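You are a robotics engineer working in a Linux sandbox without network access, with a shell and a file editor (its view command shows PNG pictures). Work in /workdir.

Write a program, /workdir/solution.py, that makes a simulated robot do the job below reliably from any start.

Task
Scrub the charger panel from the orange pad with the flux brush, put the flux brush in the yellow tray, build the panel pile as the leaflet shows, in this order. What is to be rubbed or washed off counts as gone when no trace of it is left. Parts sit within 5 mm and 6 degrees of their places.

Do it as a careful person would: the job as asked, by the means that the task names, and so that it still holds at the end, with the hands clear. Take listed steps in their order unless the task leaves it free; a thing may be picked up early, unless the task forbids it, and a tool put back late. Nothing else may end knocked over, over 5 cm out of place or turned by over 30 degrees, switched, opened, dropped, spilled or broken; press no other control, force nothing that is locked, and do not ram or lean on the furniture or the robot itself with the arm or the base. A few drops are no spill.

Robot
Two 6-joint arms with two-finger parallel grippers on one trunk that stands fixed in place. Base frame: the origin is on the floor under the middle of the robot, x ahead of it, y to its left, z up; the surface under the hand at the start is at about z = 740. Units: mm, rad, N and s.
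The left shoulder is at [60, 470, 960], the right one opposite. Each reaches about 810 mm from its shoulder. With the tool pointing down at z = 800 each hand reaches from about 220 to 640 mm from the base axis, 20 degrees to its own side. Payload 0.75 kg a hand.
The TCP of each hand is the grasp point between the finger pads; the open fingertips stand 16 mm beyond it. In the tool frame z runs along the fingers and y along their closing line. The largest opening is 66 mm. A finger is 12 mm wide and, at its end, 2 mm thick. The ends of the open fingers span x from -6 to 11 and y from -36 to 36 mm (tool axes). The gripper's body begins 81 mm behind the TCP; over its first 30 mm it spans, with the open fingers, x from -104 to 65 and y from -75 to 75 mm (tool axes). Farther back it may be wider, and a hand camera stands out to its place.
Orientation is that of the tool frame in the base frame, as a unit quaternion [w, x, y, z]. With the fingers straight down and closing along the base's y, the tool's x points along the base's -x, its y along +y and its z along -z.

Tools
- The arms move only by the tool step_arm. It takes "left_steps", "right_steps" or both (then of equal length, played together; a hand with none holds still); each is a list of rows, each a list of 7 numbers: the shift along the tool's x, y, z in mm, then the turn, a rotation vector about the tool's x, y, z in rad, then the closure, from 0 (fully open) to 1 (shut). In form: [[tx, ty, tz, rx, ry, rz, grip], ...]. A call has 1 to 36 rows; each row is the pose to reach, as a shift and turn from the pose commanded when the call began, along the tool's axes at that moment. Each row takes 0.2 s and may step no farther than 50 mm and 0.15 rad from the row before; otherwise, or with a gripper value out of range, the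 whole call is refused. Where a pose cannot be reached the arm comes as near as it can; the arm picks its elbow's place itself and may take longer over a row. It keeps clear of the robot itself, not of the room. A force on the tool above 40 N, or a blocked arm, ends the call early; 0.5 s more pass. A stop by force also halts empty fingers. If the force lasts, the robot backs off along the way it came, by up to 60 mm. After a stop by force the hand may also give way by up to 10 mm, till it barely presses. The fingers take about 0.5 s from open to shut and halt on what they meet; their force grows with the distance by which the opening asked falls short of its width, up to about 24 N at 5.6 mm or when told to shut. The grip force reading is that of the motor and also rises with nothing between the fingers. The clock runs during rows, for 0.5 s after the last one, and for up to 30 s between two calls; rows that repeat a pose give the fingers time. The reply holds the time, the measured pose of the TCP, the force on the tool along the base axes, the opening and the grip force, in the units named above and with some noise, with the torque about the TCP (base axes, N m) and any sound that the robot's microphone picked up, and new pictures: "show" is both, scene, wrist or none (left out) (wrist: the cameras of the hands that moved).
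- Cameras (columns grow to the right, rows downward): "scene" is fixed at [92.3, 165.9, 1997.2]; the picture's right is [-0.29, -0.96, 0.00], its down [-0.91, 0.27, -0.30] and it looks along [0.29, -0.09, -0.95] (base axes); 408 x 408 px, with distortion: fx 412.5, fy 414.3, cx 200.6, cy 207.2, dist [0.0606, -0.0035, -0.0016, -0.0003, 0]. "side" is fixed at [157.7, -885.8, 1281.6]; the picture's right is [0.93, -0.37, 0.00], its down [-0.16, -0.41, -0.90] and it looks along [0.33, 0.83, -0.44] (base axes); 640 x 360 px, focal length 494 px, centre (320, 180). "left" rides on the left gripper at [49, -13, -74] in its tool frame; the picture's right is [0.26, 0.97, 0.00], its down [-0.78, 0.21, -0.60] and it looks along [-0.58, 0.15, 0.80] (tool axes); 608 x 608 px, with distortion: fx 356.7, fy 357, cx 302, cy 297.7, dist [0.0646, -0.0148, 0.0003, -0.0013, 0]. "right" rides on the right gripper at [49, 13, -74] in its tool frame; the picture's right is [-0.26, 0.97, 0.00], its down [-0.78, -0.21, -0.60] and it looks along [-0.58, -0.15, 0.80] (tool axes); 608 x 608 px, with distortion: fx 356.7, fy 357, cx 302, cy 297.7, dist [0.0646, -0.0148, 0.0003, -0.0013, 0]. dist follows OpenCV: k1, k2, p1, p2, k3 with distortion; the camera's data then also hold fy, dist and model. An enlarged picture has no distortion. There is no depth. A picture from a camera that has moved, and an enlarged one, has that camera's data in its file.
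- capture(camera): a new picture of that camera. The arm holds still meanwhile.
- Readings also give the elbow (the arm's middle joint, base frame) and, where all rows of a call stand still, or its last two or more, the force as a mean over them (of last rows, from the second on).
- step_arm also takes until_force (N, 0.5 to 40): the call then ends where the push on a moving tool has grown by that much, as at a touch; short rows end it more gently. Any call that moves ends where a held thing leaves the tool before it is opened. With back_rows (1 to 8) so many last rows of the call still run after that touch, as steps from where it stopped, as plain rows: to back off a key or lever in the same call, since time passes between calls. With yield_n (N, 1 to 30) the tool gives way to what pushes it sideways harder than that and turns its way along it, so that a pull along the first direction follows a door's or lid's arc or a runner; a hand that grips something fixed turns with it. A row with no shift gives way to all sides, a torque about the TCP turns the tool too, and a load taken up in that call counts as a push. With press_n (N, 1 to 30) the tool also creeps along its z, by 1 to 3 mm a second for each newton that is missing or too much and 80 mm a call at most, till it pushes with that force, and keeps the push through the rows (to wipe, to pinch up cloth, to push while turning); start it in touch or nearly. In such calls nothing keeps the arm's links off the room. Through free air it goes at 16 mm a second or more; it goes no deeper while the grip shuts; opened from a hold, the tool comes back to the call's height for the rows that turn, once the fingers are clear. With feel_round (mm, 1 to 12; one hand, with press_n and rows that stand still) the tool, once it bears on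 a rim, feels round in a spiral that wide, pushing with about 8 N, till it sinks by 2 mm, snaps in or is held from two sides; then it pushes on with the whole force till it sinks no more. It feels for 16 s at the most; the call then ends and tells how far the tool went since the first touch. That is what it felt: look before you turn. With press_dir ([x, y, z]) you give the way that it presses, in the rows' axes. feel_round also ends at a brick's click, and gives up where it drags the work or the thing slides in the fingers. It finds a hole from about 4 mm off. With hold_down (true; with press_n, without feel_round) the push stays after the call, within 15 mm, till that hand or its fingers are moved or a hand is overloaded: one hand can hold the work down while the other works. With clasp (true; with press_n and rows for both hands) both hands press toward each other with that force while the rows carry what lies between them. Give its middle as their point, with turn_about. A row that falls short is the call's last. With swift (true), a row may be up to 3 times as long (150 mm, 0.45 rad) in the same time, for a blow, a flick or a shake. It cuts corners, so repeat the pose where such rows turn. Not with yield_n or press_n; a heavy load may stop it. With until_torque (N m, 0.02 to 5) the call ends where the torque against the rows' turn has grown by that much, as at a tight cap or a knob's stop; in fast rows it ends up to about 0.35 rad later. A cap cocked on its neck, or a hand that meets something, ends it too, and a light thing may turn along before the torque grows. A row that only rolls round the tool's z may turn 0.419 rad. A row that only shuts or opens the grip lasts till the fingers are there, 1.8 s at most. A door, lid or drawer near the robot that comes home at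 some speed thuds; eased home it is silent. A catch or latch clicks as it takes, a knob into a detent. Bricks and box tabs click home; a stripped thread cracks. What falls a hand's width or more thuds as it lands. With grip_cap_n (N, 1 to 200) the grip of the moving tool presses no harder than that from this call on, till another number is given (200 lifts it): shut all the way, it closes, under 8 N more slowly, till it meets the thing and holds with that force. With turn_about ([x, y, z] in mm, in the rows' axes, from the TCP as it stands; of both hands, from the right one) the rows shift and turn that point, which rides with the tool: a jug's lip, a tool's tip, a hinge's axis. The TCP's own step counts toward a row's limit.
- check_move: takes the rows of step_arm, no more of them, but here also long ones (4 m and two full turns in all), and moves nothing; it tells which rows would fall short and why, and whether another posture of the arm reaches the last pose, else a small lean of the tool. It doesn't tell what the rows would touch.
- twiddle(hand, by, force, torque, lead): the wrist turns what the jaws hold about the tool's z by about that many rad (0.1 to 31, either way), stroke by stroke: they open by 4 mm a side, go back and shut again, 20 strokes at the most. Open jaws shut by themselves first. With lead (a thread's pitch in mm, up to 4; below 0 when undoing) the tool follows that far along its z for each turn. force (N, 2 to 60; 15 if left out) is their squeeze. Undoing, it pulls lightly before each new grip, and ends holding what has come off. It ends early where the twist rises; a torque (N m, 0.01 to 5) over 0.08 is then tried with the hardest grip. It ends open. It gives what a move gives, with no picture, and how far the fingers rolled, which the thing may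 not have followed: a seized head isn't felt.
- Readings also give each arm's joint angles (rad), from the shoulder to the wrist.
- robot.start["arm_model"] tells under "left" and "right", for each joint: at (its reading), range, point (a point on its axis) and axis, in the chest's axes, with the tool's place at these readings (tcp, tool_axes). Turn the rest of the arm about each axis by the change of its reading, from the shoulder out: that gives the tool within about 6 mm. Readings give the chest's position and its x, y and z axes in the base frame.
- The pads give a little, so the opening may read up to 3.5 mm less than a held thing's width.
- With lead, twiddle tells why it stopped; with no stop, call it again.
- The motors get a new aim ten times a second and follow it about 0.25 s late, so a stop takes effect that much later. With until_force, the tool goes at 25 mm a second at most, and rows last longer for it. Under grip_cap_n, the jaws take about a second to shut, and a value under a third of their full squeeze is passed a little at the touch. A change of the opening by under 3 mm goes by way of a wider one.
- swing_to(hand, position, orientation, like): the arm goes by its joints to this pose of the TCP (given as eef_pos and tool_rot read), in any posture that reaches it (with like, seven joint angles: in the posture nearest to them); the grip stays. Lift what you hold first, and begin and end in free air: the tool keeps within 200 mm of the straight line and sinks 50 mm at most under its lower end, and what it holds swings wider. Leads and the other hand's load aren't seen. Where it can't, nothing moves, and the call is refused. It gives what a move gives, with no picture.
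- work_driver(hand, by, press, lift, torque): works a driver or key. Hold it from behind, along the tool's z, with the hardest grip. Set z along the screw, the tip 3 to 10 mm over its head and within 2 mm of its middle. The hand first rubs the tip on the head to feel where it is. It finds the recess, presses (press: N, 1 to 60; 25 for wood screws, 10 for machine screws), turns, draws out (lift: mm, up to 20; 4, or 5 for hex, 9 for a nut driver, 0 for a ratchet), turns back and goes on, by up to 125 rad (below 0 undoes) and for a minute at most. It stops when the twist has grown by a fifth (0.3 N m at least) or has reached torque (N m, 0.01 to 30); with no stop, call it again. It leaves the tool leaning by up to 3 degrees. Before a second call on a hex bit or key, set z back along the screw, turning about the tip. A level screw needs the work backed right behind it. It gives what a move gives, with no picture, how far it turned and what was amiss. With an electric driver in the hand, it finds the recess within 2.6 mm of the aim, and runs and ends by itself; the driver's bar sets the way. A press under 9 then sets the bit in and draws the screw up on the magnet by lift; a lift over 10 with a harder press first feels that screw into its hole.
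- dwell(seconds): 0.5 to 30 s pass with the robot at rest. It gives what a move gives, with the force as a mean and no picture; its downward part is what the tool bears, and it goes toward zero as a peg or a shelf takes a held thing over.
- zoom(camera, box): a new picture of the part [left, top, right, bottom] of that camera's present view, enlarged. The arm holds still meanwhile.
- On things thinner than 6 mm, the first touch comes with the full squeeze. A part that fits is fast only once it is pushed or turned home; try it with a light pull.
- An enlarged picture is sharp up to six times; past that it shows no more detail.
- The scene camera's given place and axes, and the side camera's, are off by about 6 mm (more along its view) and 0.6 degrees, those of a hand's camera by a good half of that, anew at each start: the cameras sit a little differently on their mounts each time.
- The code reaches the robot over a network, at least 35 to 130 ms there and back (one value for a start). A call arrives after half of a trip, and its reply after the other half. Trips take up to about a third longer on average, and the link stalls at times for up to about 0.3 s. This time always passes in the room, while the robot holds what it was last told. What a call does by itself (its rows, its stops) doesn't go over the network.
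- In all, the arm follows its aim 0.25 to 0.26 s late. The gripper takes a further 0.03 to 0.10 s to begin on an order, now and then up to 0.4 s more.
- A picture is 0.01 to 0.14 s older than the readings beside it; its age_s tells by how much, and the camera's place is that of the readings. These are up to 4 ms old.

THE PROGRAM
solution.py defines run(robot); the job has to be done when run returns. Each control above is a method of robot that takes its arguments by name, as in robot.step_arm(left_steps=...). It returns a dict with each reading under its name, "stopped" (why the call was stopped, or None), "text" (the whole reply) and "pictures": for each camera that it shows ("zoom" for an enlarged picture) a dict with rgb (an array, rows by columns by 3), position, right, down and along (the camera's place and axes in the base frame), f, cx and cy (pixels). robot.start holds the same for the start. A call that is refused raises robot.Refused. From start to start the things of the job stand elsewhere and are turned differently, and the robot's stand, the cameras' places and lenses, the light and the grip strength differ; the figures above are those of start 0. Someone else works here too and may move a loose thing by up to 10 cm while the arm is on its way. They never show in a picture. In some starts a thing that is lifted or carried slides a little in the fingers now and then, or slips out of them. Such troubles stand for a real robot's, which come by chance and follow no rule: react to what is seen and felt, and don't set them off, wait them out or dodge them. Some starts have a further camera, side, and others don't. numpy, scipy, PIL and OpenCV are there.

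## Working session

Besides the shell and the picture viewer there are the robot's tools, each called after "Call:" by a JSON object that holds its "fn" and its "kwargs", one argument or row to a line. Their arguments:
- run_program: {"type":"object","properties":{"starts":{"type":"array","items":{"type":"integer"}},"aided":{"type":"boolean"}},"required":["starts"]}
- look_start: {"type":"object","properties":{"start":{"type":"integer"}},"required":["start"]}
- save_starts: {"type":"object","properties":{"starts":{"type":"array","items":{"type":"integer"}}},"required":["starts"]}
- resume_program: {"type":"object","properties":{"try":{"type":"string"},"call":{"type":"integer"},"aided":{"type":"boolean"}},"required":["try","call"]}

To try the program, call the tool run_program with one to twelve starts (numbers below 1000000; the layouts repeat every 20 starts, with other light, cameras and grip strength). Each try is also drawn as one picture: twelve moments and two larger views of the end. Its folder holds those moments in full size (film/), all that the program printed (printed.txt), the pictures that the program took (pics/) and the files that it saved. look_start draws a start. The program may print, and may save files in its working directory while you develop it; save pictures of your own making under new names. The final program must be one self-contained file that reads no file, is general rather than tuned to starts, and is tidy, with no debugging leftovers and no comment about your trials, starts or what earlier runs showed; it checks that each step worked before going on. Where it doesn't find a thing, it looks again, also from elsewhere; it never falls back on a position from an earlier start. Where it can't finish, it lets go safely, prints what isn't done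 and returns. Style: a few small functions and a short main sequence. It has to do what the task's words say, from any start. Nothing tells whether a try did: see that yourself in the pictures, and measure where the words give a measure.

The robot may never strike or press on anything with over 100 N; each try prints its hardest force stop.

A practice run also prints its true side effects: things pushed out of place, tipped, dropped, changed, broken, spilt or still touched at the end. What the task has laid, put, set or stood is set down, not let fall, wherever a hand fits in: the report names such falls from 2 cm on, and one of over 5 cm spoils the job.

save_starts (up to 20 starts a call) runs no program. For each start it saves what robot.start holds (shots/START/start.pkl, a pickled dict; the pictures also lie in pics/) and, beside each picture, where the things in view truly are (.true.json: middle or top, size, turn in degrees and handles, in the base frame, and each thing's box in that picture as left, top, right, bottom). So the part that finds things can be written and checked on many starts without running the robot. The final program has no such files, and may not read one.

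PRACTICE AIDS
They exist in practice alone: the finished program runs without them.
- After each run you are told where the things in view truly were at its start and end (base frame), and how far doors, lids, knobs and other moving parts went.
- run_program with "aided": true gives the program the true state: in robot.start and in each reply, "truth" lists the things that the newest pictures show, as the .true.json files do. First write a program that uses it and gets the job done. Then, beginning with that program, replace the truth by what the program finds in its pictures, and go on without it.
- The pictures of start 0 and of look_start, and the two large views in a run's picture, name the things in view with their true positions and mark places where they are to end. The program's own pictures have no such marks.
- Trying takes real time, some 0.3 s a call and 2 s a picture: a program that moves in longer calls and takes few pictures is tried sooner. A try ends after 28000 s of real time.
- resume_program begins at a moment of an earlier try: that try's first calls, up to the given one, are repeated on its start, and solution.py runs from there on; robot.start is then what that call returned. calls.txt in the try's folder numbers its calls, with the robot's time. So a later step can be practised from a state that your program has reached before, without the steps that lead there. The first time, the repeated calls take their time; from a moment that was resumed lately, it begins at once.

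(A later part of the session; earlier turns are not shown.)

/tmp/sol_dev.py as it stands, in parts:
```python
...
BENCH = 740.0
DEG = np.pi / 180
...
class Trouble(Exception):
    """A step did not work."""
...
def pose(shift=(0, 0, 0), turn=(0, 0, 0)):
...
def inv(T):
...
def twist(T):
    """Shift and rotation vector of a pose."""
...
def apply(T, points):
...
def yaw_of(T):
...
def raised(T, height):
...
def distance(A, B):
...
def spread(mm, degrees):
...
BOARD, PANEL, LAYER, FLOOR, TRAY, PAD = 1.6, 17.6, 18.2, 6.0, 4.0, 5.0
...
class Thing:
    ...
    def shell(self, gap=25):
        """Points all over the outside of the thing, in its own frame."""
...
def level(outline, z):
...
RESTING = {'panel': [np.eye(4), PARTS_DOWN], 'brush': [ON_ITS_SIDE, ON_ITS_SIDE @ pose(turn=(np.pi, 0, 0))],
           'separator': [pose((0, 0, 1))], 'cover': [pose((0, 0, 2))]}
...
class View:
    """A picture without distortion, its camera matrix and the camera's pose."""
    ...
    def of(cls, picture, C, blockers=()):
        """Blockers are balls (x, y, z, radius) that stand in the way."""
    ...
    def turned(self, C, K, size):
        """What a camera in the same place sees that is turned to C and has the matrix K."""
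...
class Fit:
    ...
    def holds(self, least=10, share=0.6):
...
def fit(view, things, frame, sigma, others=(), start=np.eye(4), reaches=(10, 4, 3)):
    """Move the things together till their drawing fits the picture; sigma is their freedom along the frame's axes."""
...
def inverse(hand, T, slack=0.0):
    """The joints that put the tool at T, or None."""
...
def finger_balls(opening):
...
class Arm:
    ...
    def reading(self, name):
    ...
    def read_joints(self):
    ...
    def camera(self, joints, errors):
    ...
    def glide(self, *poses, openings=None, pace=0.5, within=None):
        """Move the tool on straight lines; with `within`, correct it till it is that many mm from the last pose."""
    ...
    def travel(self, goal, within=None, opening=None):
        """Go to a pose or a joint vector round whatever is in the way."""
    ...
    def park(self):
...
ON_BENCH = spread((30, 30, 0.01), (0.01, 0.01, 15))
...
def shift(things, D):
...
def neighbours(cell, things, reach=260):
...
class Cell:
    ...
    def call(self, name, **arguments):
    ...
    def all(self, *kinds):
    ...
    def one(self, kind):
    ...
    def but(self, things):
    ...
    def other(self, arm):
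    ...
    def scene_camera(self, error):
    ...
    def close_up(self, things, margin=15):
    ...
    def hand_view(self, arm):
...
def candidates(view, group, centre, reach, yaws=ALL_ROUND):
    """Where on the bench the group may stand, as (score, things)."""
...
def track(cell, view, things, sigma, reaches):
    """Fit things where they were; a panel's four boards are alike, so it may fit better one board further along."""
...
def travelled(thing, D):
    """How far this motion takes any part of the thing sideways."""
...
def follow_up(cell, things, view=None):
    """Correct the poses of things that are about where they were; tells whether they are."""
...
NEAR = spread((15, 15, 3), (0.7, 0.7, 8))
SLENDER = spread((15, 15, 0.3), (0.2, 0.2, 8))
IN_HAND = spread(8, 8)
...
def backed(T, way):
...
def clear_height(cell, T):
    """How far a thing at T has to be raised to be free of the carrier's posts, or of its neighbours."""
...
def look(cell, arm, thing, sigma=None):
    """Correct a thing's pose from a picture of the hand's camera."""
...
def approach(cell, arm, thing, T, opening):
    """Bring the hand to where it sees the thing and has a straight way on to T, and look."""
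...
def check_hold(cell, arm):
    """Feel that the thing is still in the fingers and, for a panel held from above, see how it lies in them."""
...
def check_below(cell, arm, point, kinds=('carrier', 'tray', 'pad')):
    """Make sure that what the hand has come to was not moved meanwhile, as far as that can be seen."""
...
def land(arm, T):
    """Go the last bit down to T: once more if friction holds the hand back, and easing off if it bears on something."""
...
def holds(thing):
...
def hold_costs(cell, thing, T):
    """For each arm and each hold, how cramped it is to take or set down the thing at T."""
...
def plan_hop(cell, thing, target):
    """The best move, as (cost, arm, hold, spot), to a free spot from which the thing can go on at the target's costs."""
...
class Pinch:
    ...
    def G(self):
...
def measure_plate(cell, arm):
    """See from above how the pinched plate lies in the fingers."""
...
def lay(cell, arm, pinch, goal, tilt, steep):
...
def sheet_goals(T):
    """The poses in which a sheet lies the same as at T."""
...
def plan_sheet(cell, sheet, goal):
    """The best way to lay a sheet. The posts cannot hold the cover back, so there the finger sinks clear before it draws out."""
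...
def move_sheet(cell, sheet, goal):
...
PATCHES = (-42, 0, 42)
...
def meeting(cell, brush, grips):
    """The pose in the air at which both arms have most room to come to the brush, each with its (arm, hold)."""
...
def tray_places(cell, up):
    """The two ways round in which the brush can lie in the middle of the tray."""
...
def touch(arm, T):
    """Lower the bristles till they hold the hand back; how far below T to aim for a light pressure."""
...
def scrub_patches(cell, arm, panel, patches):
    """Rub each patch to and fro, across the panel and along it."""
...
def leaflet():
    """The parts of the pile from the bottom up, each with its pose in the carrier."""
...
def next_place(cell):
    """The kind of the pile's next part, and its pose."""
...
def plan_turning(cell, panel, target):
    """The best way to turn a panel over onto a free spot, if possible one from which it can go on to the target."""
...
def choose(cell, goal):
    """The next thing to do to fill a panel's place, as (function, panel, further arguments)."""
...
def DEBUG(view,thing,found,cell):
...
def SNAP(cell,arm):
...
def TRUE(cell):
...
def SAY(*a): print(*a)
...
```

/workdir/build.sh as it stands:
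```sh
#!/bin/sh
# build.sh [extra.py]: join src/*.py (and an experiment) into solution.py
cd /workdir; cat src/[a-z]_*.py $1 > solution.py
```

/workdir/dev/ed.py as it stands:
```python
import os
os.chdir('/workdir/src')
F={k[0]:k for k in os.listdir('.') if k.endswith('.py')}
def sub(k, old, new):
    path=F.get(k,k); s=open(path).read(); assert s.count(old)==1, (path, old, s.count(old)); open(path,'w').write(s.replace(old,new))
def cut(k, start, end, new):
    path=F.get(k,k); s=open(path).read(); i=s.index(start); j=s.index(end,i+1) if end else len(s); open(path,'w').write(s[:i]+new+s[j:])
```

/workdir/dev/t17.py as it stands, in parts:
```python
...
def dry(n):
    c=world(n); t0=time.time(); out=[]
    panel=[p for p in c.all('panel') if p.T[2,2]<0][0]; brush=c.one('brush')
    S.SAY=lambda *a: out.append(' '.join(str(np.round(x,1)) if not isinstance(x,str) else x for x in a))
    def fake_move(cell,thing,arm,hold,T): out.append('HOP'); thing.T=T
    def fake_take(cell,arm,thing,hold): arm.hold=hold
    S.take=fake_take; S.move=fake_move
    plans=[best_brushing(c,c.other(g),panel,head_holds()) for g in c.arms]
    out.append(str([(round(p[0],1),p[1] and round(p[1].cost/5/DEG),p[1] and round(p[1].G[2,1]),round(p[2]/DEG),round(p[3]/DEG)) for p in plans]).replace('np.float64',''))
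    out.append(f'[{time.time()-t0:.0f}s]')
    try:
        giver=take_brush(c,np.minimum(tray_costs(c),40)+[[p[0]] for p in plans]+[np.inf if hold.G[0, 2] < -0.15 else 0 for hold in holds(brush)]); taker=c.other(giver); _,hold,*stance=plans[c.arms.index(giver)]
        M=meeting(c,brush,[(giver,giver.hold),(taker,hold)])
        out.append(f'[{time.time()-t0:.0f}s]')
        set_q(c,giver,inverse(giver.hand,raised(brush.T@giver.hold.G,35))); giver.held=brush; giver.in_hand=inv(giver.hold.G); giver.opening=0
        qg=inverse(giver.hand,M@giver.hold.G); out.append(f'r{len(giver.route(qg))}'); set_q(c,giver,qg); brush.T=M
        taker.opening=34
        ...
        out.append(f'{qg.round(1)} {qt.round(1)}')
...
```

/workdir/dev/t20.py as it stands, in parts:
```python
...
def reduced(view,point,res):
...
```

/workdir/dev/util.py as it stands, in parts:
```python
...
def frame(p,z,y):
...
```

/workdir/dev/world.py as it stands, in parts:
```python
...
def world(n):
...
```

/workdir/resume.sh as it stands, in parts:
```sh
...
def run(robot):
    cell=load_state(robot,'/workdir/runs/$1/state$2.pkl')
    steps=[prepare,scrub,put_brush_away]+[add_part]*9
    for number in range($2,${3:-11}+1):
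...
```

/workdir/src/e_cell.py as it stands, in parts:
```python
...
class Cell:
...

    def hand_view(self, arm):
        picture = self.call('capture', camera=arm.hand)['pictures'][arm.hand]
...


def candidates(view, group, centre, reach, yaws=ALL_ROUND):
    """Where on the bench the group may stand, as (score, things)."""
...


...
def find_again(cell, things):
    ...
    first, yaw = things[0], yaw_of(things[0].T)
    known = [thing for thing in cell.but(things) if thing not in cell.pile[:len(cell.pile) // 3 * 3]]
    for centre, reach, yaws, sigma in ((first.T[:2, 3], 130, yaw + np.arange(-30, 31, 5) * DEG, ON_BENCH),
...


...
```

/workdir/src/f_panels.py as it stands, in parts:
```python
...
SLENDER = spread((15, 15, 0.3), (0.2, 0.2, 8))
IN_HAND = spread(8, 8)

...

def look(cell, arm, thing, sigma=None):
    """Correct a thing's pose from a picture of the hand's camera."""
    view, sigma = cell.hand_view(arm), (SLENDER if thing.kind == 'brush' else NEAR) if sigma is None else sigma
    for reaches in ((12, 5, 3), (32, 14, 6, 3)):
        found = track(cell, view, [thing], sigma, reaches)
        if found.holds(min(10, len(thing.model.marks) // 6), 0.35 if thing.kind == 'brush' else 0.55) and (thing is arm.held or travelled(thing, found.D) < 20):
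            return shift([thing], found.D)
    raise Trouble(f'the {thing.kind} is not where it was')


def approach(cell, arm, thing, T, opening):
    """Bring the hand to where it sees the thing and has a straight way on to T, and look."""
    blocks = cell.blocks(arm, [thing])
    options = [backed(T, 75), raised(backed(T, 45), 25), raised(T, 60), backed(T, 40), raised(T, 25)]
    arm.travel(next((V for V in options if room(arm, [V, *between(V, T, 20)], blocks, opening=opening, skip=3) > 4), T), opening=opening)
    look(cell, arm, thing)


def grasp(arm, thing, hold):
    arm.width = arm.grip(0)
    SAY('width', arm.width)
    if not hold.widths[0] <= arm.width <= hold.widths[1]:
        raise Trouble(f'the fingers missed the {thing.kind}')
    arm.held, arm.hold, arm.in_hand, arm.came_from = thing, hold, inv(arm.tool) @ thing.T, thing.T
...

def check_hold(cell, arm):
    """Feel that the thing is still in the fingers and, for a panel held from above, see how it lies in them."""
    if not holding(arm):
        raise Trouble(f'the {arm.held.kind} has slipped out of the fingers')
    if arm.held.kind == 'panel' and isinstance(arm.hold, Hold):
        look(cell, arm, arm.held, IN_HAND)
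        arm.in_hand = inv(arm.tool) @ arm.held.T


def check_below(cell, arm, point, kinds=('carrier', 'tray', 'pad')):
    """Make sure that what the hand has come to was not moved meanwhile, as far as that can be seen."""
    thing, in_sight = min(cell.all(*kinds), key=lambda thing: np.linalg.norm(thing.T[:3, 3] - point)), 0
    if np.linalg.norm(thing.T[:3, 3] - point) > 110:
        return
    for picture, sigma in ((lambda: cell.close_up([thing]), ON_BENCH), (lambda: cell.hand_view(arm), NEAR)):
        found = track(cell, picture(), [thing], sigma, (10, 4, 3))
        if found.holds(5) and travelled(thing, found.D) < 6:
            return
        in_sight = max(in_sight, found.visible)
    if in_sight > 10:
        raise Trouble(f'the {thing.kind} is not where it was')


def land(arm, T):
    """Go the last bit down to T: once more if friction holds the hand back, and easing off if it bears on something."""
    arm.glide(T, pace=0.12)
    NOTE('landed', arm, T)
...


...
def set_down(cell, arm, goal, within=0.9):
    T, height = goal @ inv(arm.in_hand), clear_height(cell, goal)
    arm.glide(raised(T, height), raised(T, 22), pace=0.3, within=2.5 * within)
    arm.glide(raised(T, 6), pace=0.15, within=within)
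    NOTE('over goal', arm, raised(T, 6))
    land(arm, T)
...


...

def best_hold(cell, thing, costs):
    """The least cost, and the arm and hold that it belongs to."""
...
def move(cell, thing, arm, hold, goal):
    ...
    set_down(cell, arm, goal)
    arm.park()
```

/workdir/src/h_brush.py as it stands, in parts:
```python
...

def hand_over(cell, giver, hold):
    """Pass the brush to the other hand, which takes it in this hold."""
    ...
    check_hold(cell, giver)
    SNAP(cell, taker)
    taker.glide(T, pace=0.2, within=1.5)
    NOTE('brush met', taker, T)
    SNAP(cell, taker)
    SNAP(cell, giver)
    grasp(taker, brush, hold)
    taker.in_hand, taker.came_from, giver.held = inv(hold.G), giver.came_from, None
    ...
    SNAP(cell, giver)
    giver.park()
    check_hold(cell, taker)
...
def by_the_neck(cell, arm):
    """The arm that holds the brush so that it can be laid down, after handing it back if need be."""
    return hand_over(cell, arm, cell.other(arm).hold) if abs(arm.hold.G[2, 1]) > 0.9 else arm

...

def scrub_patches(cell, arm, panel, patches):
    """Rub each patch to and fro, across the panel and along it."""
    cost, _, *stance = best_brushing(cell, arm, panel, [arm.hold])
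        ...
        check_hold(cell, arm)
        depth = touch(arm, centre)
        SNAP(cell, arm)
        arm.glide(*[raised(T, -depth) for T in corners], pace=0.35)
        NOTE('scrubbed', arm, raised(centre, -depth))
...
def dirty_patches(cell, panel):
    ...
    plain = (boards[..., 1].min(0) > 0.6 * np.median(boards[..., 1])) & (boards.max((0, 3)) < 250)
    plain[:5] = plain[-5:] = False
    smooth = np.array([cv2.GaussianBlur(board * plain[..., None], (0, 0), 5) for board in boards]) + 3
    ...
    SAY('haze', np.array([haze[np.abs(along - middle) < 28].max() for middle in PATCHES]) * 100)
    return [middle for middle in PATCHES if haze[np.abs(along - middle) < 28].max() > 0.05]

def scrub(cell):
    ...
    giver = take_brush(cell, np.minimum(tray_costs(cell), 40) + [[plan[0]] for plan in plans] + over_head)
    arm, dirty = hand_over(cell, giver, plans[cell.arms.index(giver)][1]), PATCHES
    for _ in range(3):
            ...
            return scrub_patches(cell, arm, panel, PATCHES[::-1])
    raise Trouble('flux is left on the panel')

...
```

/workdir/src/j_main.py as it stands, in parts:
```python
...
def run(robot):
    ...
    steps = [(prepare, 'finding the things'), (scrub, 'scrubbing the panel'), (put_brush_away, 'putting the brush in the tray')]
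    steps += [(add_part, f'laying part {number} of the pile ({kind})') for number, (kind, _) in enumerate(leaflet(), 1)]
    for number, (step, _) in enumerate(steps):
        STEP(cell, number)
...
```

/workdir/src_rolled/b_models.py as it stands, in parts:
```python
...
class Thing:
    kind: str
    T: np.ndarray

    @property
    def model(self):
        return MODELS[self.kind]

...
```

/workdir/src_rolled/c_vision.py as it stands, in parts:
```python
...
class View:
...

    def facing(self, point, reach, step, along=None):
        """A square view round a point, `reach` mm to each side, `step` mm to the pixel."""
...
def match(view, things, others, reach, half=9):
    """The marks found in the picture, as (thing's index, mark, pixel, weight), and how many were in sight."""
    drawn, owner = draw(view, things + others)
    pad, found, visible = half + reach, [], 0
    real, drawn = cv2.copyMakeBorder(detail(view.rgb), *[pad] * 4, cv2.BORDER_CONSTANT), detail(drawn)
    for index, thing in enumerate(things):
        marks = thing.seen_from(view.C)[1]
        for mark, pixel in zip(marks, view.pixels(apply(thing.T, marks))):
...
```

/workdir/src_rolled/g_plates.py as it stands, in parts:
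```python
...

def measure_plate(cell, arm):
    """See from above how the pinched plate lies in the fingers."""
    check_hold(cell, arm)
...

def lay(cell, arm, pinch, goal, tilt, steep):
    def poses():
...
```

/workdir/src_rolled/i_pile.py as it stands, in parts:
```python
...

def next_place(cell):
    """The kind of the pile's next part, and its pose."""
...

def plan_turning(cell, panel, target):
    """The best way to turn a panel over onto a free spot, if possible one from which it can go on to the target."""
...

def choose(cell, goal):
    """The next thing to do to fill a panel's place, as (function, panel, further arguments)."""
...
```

View /tmp/m.png

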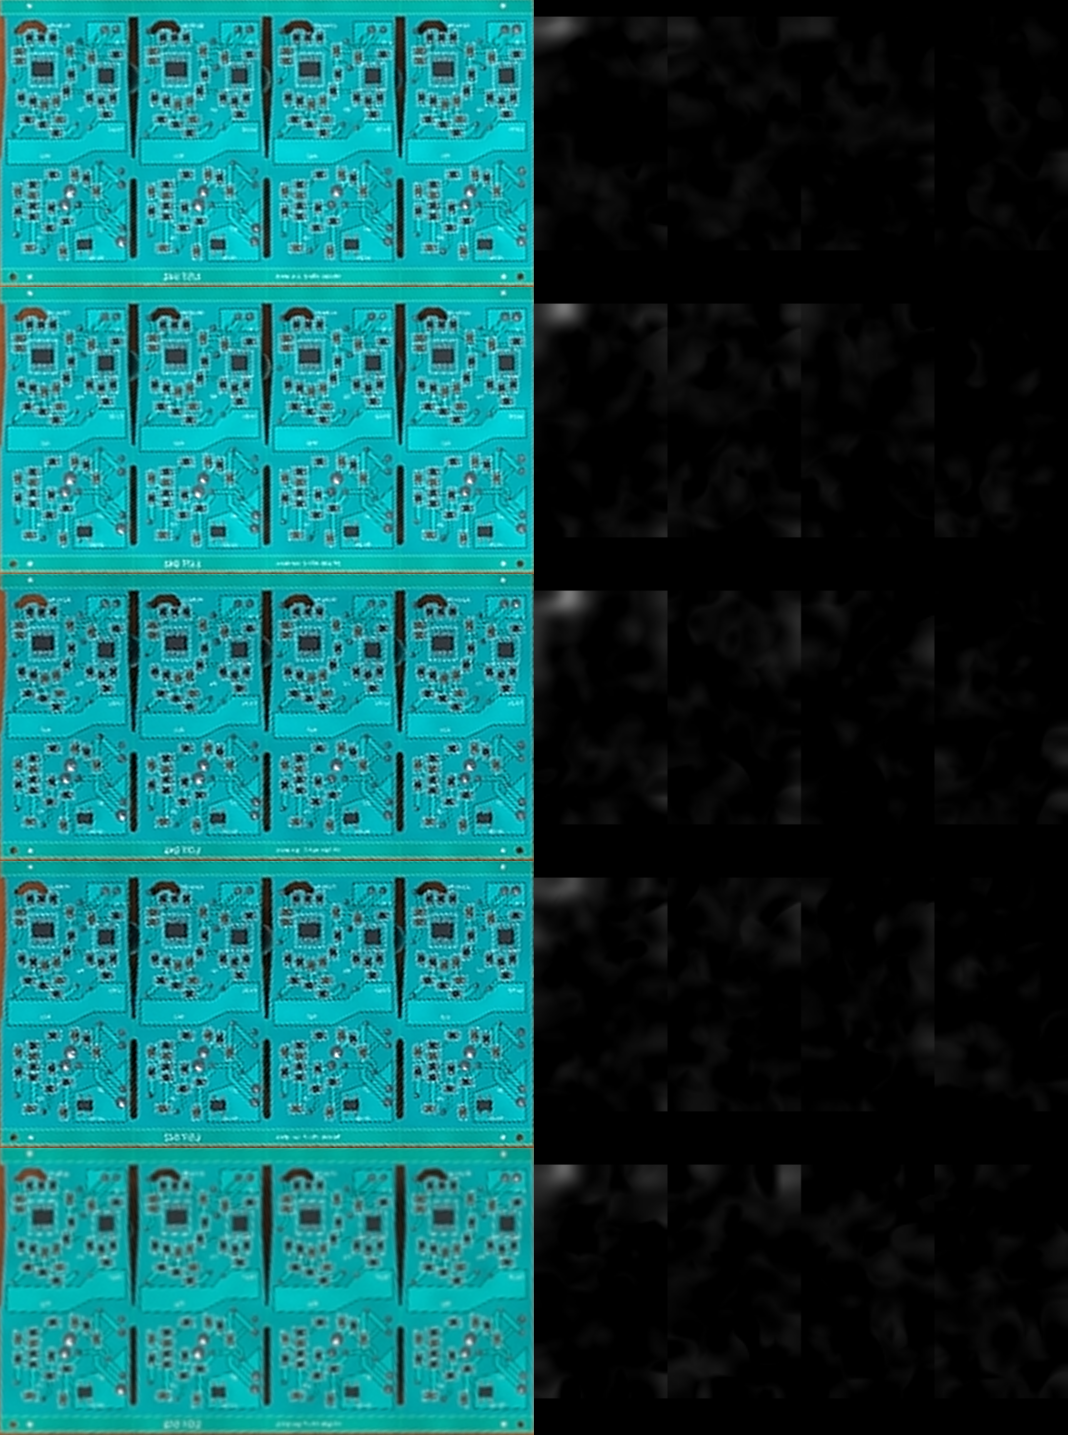

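```bash
cd /workdir/dev && python - <<'EOF'
from ed import *
sub('b','''    T: np.ndarray

    @property
    def model(self):''','''    T: np.ndarray
    doubted: np.ndarray = None     # its pose when a picture last seemed to show it gone

    @property
    def model(self):''')
# carrier by its own marks
sub('c','''    """The marks found in the picture, as (thing's index, mark, pixel, weight), and how many were in sight."""''',
'''    """The marks found in the picture, as (thing's index, mark, pixel, weight), and how many were in sight.
    What lies loose in the carrier doesn't tell where the carrier is."""''')
sub('c','''    for index, thing in enumerate(things):
        marks''','''    for index, thing in enumerate(things[:1] if things[0].kind == 'carrier' else things):
        marks''')
sub('c','''    def facing(self, point, reach, step, along=None):''','''    def reduced(self, points, fineness=1.9):
        """The picture made so small that the nearer ones of these points have about so many pixels to the mm."""
        scale = np.clip(self.K[0, 0] / np.percentile(np.linalg.norm(points - self.C[:3, 3], axis=1), 25) / fineness, 1, 2.2)
        size = tuple(int(length / scale) for length in self.rgb.shape[1::-1])
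        return self.turned(self.C, self.K / [[scale], [scale], [1]], size) if scale > 1.1 else self

    def facing(self, point, reach, step, along=None):''')
cut('e','''    def hand_view(self, arm):''','''def candidates(view''','''    def hand_view(self, arm, thing=None):
        """A picture of the hand's camera, at a size that suits the thing to be looked at."""
        picture = self.call('capture', camera=arm.hand)['pictures'][arm.hand]
        blockers = finger_balls(arm.reading('grip_width')) + [0, 0, 0, 1.5]
        if arm.held and arm.held is not thing:
            blockers = np.vstack([blockers, level(apply(arm.in_hand, arm.held.shell(12)), 6)])
        view = View.of(picture, arm.camera(arm.read_joints(), arm.errors), np.c_[apply(arm.tool, blockers[:, :3]), blockers[:, 3]])
        return view.reduced(apply(thing.T, thing.model.marks)) if thing else view


''')
cut('f','''def look(cell, arm, thing, sigma=None):''','''def approach(''','''def look(cell, arm, thing, sigma=None):
    """Correct a thing's pose from a picture of the hand's camera."""
    view, sigma = cell.hand_view(arm, thing), (SLENDER if thing.kind == 'brush' else NEAR) if sigma is None else sigma
    for reaches in ((12, 5, 3), (30, 14, 6, 3)):
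        found = track(cell, view, [thing], sigma, reaches)
        if found.holds(min(8, len(thing.model.marks) // 6), 0.55) and travelled(thing, found.D) < 20:
            return shift([thing], found.D)
    raise Trouble(f'the {thing.kind} is not where it was')


def measure_held(cell, arm, view, frame, sigma):
    """Correct how the held thing lies in the fingers, if the picture shows it well; sigma is its freedom in the frame."""
    thing = arm.held
    for reaches in ((14, 5, 3), (38, 14, 6, 3)):
        found = fit(view, [thing], frame, sigma, neighbours(cell, [thing]), reaches=reaches)
        DEBUG(view, thing, found, cell)
        if found.holds(7, 0.6) and distance(found.D @ thing.T, thing.T) < 25:
            thing.T = found.D @ thing.T
            arm.in_hand = inv(arm.tool) @ thing.T
            return


''')
sub('f','''        look(cell, arm, arm.held, IN_HAND)
        arm.in_hand = inv(arm.tool) @ arm.held.T
''','''        measure_held(cell, arm, cell.hand_view(arm, arm.held), backed(arm.tool, -10), IN_HAND)
''')
sub('f','''IN_HAND = spread(8, 8)''','''IN_HAND = spread((5, 3, 5), (3, 9, 3))''')
cut('f','''def check_below(''','''def land(arm, T):''','''def check_below(cell, arm, point, kinds=('carrier', 'tray', 'pad')):
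    """Make sure that what the hand has come to was not moved meanwhile, as far as that can be seen.
    A doubt that a clear look has already laid to rest is not raised again."""
    thing, in_sight = min(cell.all(*kinds), key=lambda thing: np.linalg.norm(thing.T[:3, 3] - point)), 0
    if np.linalg.norm(thing.T[:3, 3] - point) > 110:
        return
    for picture, sigma in ((lambda: cell.close_up([thing]), ON_BENCH), (lambda: cell.hand_view(arm, thing), NEAR)):
        found = track(cell, picture(), [thing], sigma, (10, 4, 3))
        if found.holds(5) and travelled(thing, found.D) < 7:
            return
        in_sight = max(in_sight, found.visible)
    if in_sight > 10 and (thing.doubted is None or distance(thing.doubted, thing.T) > 3):
        thing.doubted = thing.T
        raise Trouble(f'the {thing.kind} is not where it was')


''')
sub('f','''    T, height = goal @ inv(arm.in_hand), clear_height(cell, goal)
    arm.glide(raised(T, height), raised(T, 22), pace=0.3, within=2.5 * within)
    arm.glide(raised(T, 6), pace=0.15, within=within)
''','''    """Lower the held thing and let go; on the way, the scene camera corrects a panel's aim."""
    height = clear_height(cell, goal)
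    for top, bottom, accuracy, pace in ((height, 22, 2.5 * within, 0.3), (22, 6, within, 0.15)):
        if arm.held.kind == 'panel':
            measure_held(cell, arm, cell.close_up([arm.held]), arm.held.T, spread((6, 6, 0.1), (0.05, 0.05, 1)))
        T = goal @ inv(arm.in_hand)
        arm.glide(raised(T, top), raised(T, bottom), pace=pace, within=accuracy)
''')
sub('f','''def best_hold(cell, thing, costs):''','''def hiding_costs(cell, panel, T):
    """For each arm and each hold, a cost for hiding the panel at T from the scene camera."""
    def in_sight(arm, q):
        balls = arm.balls(q, 20)[0]
        return np.sum(np.all(np.linalg.norm(np.cross(balls[:, None, :3] - eye, rays), axis=-1) > balls[:, 3:] + 12, axis=0))

    eye = cell.scene_camera(cell.scene_error)[:3, 3]
    rays = apply(T, panel.model.marks) - eye
    rays /= np.linalg.norm(rays, axis=1, keepdims=True)
    return np.array([[0 if (q := inverse(arm.hand, T @ hold.G)) is None else max(0, 20 - in_sight(arm, q))
                      for hold in holds(panel)] for arm in cell.arms])


def best_hold(cell, thing, costs):''')
cut('g','''def measure_plate(cell, arm):''','''def lay(cell''','')
sub('g','''    measure_plate(cell, arm)
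''','''    check_hold(cell, arm)
    measure_held(cell, arm, cell.close_up([arm.held]), arm.held.T, spread((12, 12, 0.4), (0.3, 0.3, 6)))
''')
# the brush
cut('h','''def hand_over(cell, giver, hold):''','''    taker.glide(T, pace=0.2''','''def by_head(hold):
    return abs(hold.G[2, 1]) > 0.9


def hand_over(cell, giver, hold):
    """Pass the brush to the other hand, which takes it in this hold. The hand at its neck sees it from the side."""
    brush, taker = giver.held, cell.other(giver)
    giver.travel(meeting(cell, brush, [(giver, giver.hold), (taker, hold)]) @ inv(giver.in_hand), within=4)
    taker.travel(backed(brush.T @ hold.G, 70), opening=hold.opening)
    for way in (45, 25):
        check_hold(cell, giver)
        measure_held(cell, giver, cell.hand_view(giver if by_head(hold) else taker, brush), backed(giver.tool, -10), IN_HAND)
        T = brush.T @ hold.G
        taker.glide(backed(T, way), within=way / 12)
''')
sub('h','''    SNAP(cell, taker)
    SNAP(cell, giver)
''','''    SNAP(cell, taker)
''')
sub('h','''    SNAP(cell, giver)
    giver.park()''','''    giver.park()''')
sub('h','''if abs(arm.hold.G[2, 1]) > 0.9 else arm''','''if by_head(arm.hold) else arm''')
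sub('h','''def scrub_patches(cell, arm, panel, patches):
    """Rub each patch to and fro, across the panel and along it."""''','''def scrub_patches(cell, arm, panel, patches, depth):
    """Rub each patch to and fro, across the panel and along it. Pressing at least as deep as before
    sets the brush straight if it has turned in the fingers; returns that depth."""''')
sub('h','''        depth = touch(arm, centre)
        SNAP(cell, arm)
        arm.glide(*''','''        depth = max(touch(arm, centre), depth - 0.3)
        SNAP(cell, arm)
        arm.glide(raised(centre, -depth), *''')
sub('h','''    arm.park()
    check_hold(cell, arm)


def dirty_patches(cell, panel):
    """Where one of the panel's four like boards is browner than the cleanest of them."""''','''    arm.park()
    check_hold(cell, arm)
    return depth


def dirty_patches(cell, panel, limit):
    """Where one of the panel's four like boards is browner than the cleanest of them. The pad shows through slots and edges."""''')
sub('h','''plain[:5] = plain[-5:] = False''','''plain[:5] = plain[-5:] = plain[:34, 121:] = False''')
sub('h','''.max() > 0.05]''','''.max() > limit]''')
cut('h','''    arm, dirty = hand_over(''','''    raise Trouble('flux is left''','''    arm, dirty, depth = hand_over(cell, giver, plans[cell.arms.index(giver)][1]), PATCHES, -np.inf
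    for limit in (0.045, 0.06, 0.075):
        depth = scrub_patches(cell, arm, panel, dirty, depth)
        dirty = dirty_patches(cell, panel, limit)
        if not dirty:
            return scrub_patches(cell, arm, panel, PATCHES[::-1], depth)
''')
# the pile
cut('i','''def next_place(cell):''','''def plan_turning(''','''def next_place(cell, further=0):
    """The kind of the pile's next part, or of a later one, and its pose."""
    kind, local = list(leaflet())[len(cell.pile) + further]
    return kind, cell.one('carrier').T @ local


''')
cut('i','''def choose(cell, goal):''',None,'''def choose(cell, loose, goals):
    """The next thing to do to fill one of the places with a loose panel, as (function, panel, further arguments).
    First comes a panel that lies on others or off its place in the carrier."""
    def nearest(panel):
        return min(goals, key=lambda goal: distance(panel.T, goal))

    astray = [p for p in loose if in_carrier(cell, p) or p.T[2, 3] > BENCH + PAD + 4 + PANEL * (p.T[2, 2] < 0)]
    astray = sorted(astray, key=lambda p: 10 * apply(p.T, p.shell())[:, 2].max() + distance(p.T, nearest(p)))[-1:]
    goal = nearest(astray[0]) if astray else goals[0]
    across = raised(goal, 20) @ pose((0, -2 * apply(inv(cell.one('carrier').T), goal[:3, 3])[1], 0))
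    face_up, plans = [panel for panel in astray or loose if panel.T[2, 2] > 0], []
    hiding = hiding_costs(cell, loose[0], goal)
    for panel in face_up:
        start = hold_costs(cell, panel, panel.T)
        cost, arm, hold = best_hold(cell, panel, start + hold_costs(cell, panel, goal) + hiding)
        plans.append((cost + 15 * np.isfinite(start + hold_costs(cell, panel, across)).any(), panel, arm, hold, goal))
    if plans and min(plan[0] for plan in plans) < np.inf:
        return move, *min(plans, key=lambda plan: plan[0])[1:]
    target = hold_costs(cell, (astray or loose)[0], goal) + hiding
    for panel in [panel for panel in astray or loose if panel not in face_up]:
        if plan := plan_turning(cell, panel, target):
            return turn_over, panel, *plan
    for panel in face_up:
        if plan := plan_hop(cell, panel, target):
            return move, panel, *plan[1:]
    raise Trouble('no way to bring a panel to the carrier')


def in_carrier(cell, thing):
    return distance(thing.T, cell.one('carrier').T) < 130


def in_place(thing, goal, within):
    offs = [twist(inv(T) @ thing.T) for T in ([goal] if thing.kind == 'panel' else sheet_goals(goal))]
    return any(np.linalg.norm(off[:3]) < within and np.linalg.norm(off[3:]) < 2 * DEG for off in offs)


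def look_into_carrier(cell):
    """See from above where the carrier is, and the parts on top of the pile."""
    carrier = cell.one('carrier')
    view = cell.close_up([carrier])
    for things in [[carrier] + cell.pile] + [[part] for part in cell.but(cell.pile) if part.kind in RESTING and in_carrier(cell, part)]:
        if not follow_up(cell, things, view):
            raise Trouble(f'the {things[0].kind} is not where it was')
        SAY('off', things[0].kind, twist(inv(carrier.T) @ things[0].T) / spread(1, 1))
    TRUE(cell)


def add_panels(cell):
    """Lay two panels side by side; one that lies off its place is taken up and laid again."""
    for turn in range(10):
        loose, places = [panel for panel in cell.all('panel') if panel not in cell.pile], [next_place(cell, k)[1] for k in (0, 1)]
        laid = [next((panel for panel in loose if in_place(panel, T, min(2.8 + turn / 5, 4))), None) for T in places]
        if all(laid):
            return cell.pile.extend(laid)
        action, panel, *arguments = choose(cell, [p for p in loose if p not in laid], [T for T, p in zip(places, laid) if not p])
        SAY('next', action.__name__, twist(panel.T).round(1), [a.hand if isinstance(a, Arm) else round(a.cost) if isinstance(a, Hold) else '' for a in arguments])
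        action(cell, panel, *arguments)
        look_into_carrier(cell)
    raise Trouble('the panels do not lie in their places')


def add_sheet(cell):
    kind, goal = next_place(cell)
    sheet = min([sheet for sheet in cell.all(kind) if sheet not in cell.pile], key=lambda sheet: distance(sheet.T, goal))
    if not in_carrier(cell, sheet):
        move_sheet(cell, sheet, goal)
    look_into_carrier(cell)
    if not in_place(sheet, next_place(cell)[1], 4.5):
        raise Trouble(f'the {kind} does not lie in its place')
    cell.pile.append(sheet)
''')
sub('j','''    steps += [(add_part, f'laying part {number} of the pile ({kind})') for number, (kind, _) in enumerate(leaflet(), 1)]
''','''    for layer, sheet in (('lowest', 'first separator'), ('middle', 'second separator'), ('top', 'cover')):
        steps += [(add_panels, f'laying the {layer} panels'), (add_sheet, f'laying the {sheet}')]
''')
sub('e','''    known = [thing for thing in cell.but(things) if thing not in cell.pile[:len(cell.pile) // 3 * 3]]''','''    known = cell.but(things + cell.pile[:len(cell.pile) // 3 * 3])''')
EOF
cd ..; sed -i 's/\[add_part\]\*9/[add_panels,add_sheet]*3/; s/{3:-11}/{3:-8}/' resume.sh
cat > dev/t10.py <<'EOF'
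from world import *
import time
def dry(n):
    c=world(n); t0=time.time(); out=[]
    S.SAY=lambda *a: None
    def fake_move(cell,thing,arm,hold,T):
        inside=distance(T,c.one('carrier').T)<130
        out.append(f"{arm.hand[0].upper()}{hold.cost:.0f}"+(f"h{hiding_costs(c,thing,T)[c.arms.index(arm),[h is hold for h in holds(thing)].index(True)]}" if inside else f'hop({T[0,3]:.0f},{T[1,3]:.0f},{yaw_of(T)/DEG:.0f})')); thing.T=T
    def fake_turn(cell,pn,arm,pinch,lift,T,tilt,steep):
        pn.T=T; out.append(f"FLIP{arm.hand[0].upper()}({pinch.point[0]:.0f},{pinch.point[1]:.0f})->({T[0,3]:.0f},{T[1,3]:.0f},{yaw_of(T)/DEG:.0f})")
    def fake_sheet(cell,s,goal):
        arm,pinch,T,tilt,steep=plan_sheet(c,s,goal); out.append(f"<{arm.hand[0]}{tilt/DEG:.0f},{steep/DEG:.0f}>"); s.T=goal
    S.move=fake_move; S.turn_over=fake_turn; S.move_sheet=fake_sheet; S.look_into_carrier=lambda c:None
    c.one('brush').T=tray_places(c,True)[0]
    try:
        for _ in range(3): add_panels(c); add_sheet(c)
    except Trouble as e: out.append(str(e).upper())
    print(n,' '.join(out),f'{time.time()-t0:.0f}s',flush=True)
for n in sys.argv[1:]: dry(int(n))
EOF
cd dev; python t10.py 0 1 2 3 4 5 6 7 8 9 > /tmp/o1 2>&1 & sleep 2; cd /workdir/dev; python t10.py 10 11 12 13 14 15 16 17 18 19 > /tmp/o2 2>&1; wait; cat /tmp/o1 /tmp/o2
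```

```text
0 L18h0 L10h0 <l20,34> L18h0 R14h0 <l15,22> FLIPL(-8,-43)->(389,37,-87) L14h0 R2hop(389,37,-87) L7h0 <l10,22> 13s
1 L18h0 L10h2 <l20,28> L14h0 FLIPL(-8,-43)->(370,33,-92) L7h0 <l15,22> R2hop(370,33,-92) L18h0 R6hop(420,-150,-150) L14h0 <l10,22> 73s
2 L6h0 L3h0 <l20,28> L6h0 R14h0 <l15,22> R22h0 FLIPR(-80,32)->(286,70,92) L3h0 <l15,22> 16s
3 R14h0 R3h0 <l20,28> FLIPR(-8,-43)->(385,-81,-94) R14h0 R18h0 <l15,22> L2hop(390,120,-60) R14h0 L14h0 <l10,22> 72s
4 R3h0 R3h0 <l25,37> L3h0 L3h0 <l20,28> L6h0 FLIPR(-80,32)->(270,-180,180) R3h0 <l15,22> 22s
5 L6h0 L3h0 <l20,28> L6h0 R18h0 <l15,22> R30h0 FLIPL(80,-32)->(290,104,77) L3h0 <l10,22> 12s
6 L6h0 L18h0 <l20,28> FLIPL(80,-32)->(389,27,85) L10h0 R3hop(389,27,85) L18h0 <l15,22> R3hop(420,-150,0) R14h0 L3hop(389,27,85) L18h0 <l20,22> 81s
7 R18h0 L10h0 <l20,34> R14h0 L10h0 <l15,22> L18h0 FLIPR(32,-43)->(388,-10,-90) R6h0 <l10,22> 8s
8 L7h3 L6h0 <l20,28> L7h2 L18h0 <l15,22> FLIPL(80,-32)->(332,99,97) L7h2 R14h0 <l10,22> 9s
9 R10h1 L6h2 <l20,28> L14h0 R11h0 <l20,22> L18h0 FLIPL(80,-32)->(300,2,76) R6h3 <l15,22> 12s
10 L10h0 L11h0 <l20,28> L10h2 R14h0 <l15,22> FLIPL(-3,-43)->(350,14,-87) L10h0 R2hop(350,14,-87) L6h0 <l10,22> 16s
11 R14h0 FLIPR(-8,-43)->(396,-87,-96) R6h2 <l20,22> R18h0 R3hop(396,-87,-96) R6h2 <l15,22> L2hop(420,120,-60) R14h0 L7hop(396,-87,-96) R6h3 <l20,22> 78s
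12 L6h0 L3h0 <l20,28> L10h0 L6h0 <l15,22> FLIPL(80,-32)->(346,132,-99) L6h0 R6hop(360,-30,180) L3h0 <l10,22> 17s
13 R7h0 L3h3 <l20,28> R7h0 L6h0 <l15,22> L10h0 FLIPR(-80,32)->(276,-27,88) R6h0 <l15,22> 19s
14 L6h0 R14h0 <l20,28> L6h0 R10h0 <l15,22> FLIPL(80,-32)->(323,3,91) L6h0 L2hop(323,3,-89) R14h0 <l10,22> 22s
15 L6h0 L2h0 <l20,34> L18h0 L3h0 <l15,22> FLIPL(80,-32)->(305,105,88) L6h0 R3hop(270,-90,-90) L2h0 <l15,22> 20s
16 R18h0 L3h0 <l15,22> R18h0 L3h0 <l10,22> L10h7 FLIPL(80,-32)->(321,56,90) L3h0 <l10,22> 12s
17 L3h0 L2h0 <l20,28> L3h0 R18h0 <l15,22> R22h0 FLIPR(-80,32)->(297,93,100) L2h0 <l10,22> 13s
18 L10h0 L11h0 <l20,28> L10h0 R18h0 <l15,22> FLIPL(32,-43)->(364,26,-106) L10h0 R10h0 <l10,22> 9s
19 R3h3 R2h0 <l25,31> R6h0 L7h0 <l20,22> L14h0 FLIPR(-80,32)->(288,-60,90) R2h0 <l15,22> 16s
```

```bash
cd /workdir; ./build.sh dev/debug.py; python -c "import ast;ast.parse(open('solution.py').read())"; python -m pyflakes solution.py 2>&1 | head
```

```text
python3.13: No module named pyflakes
```

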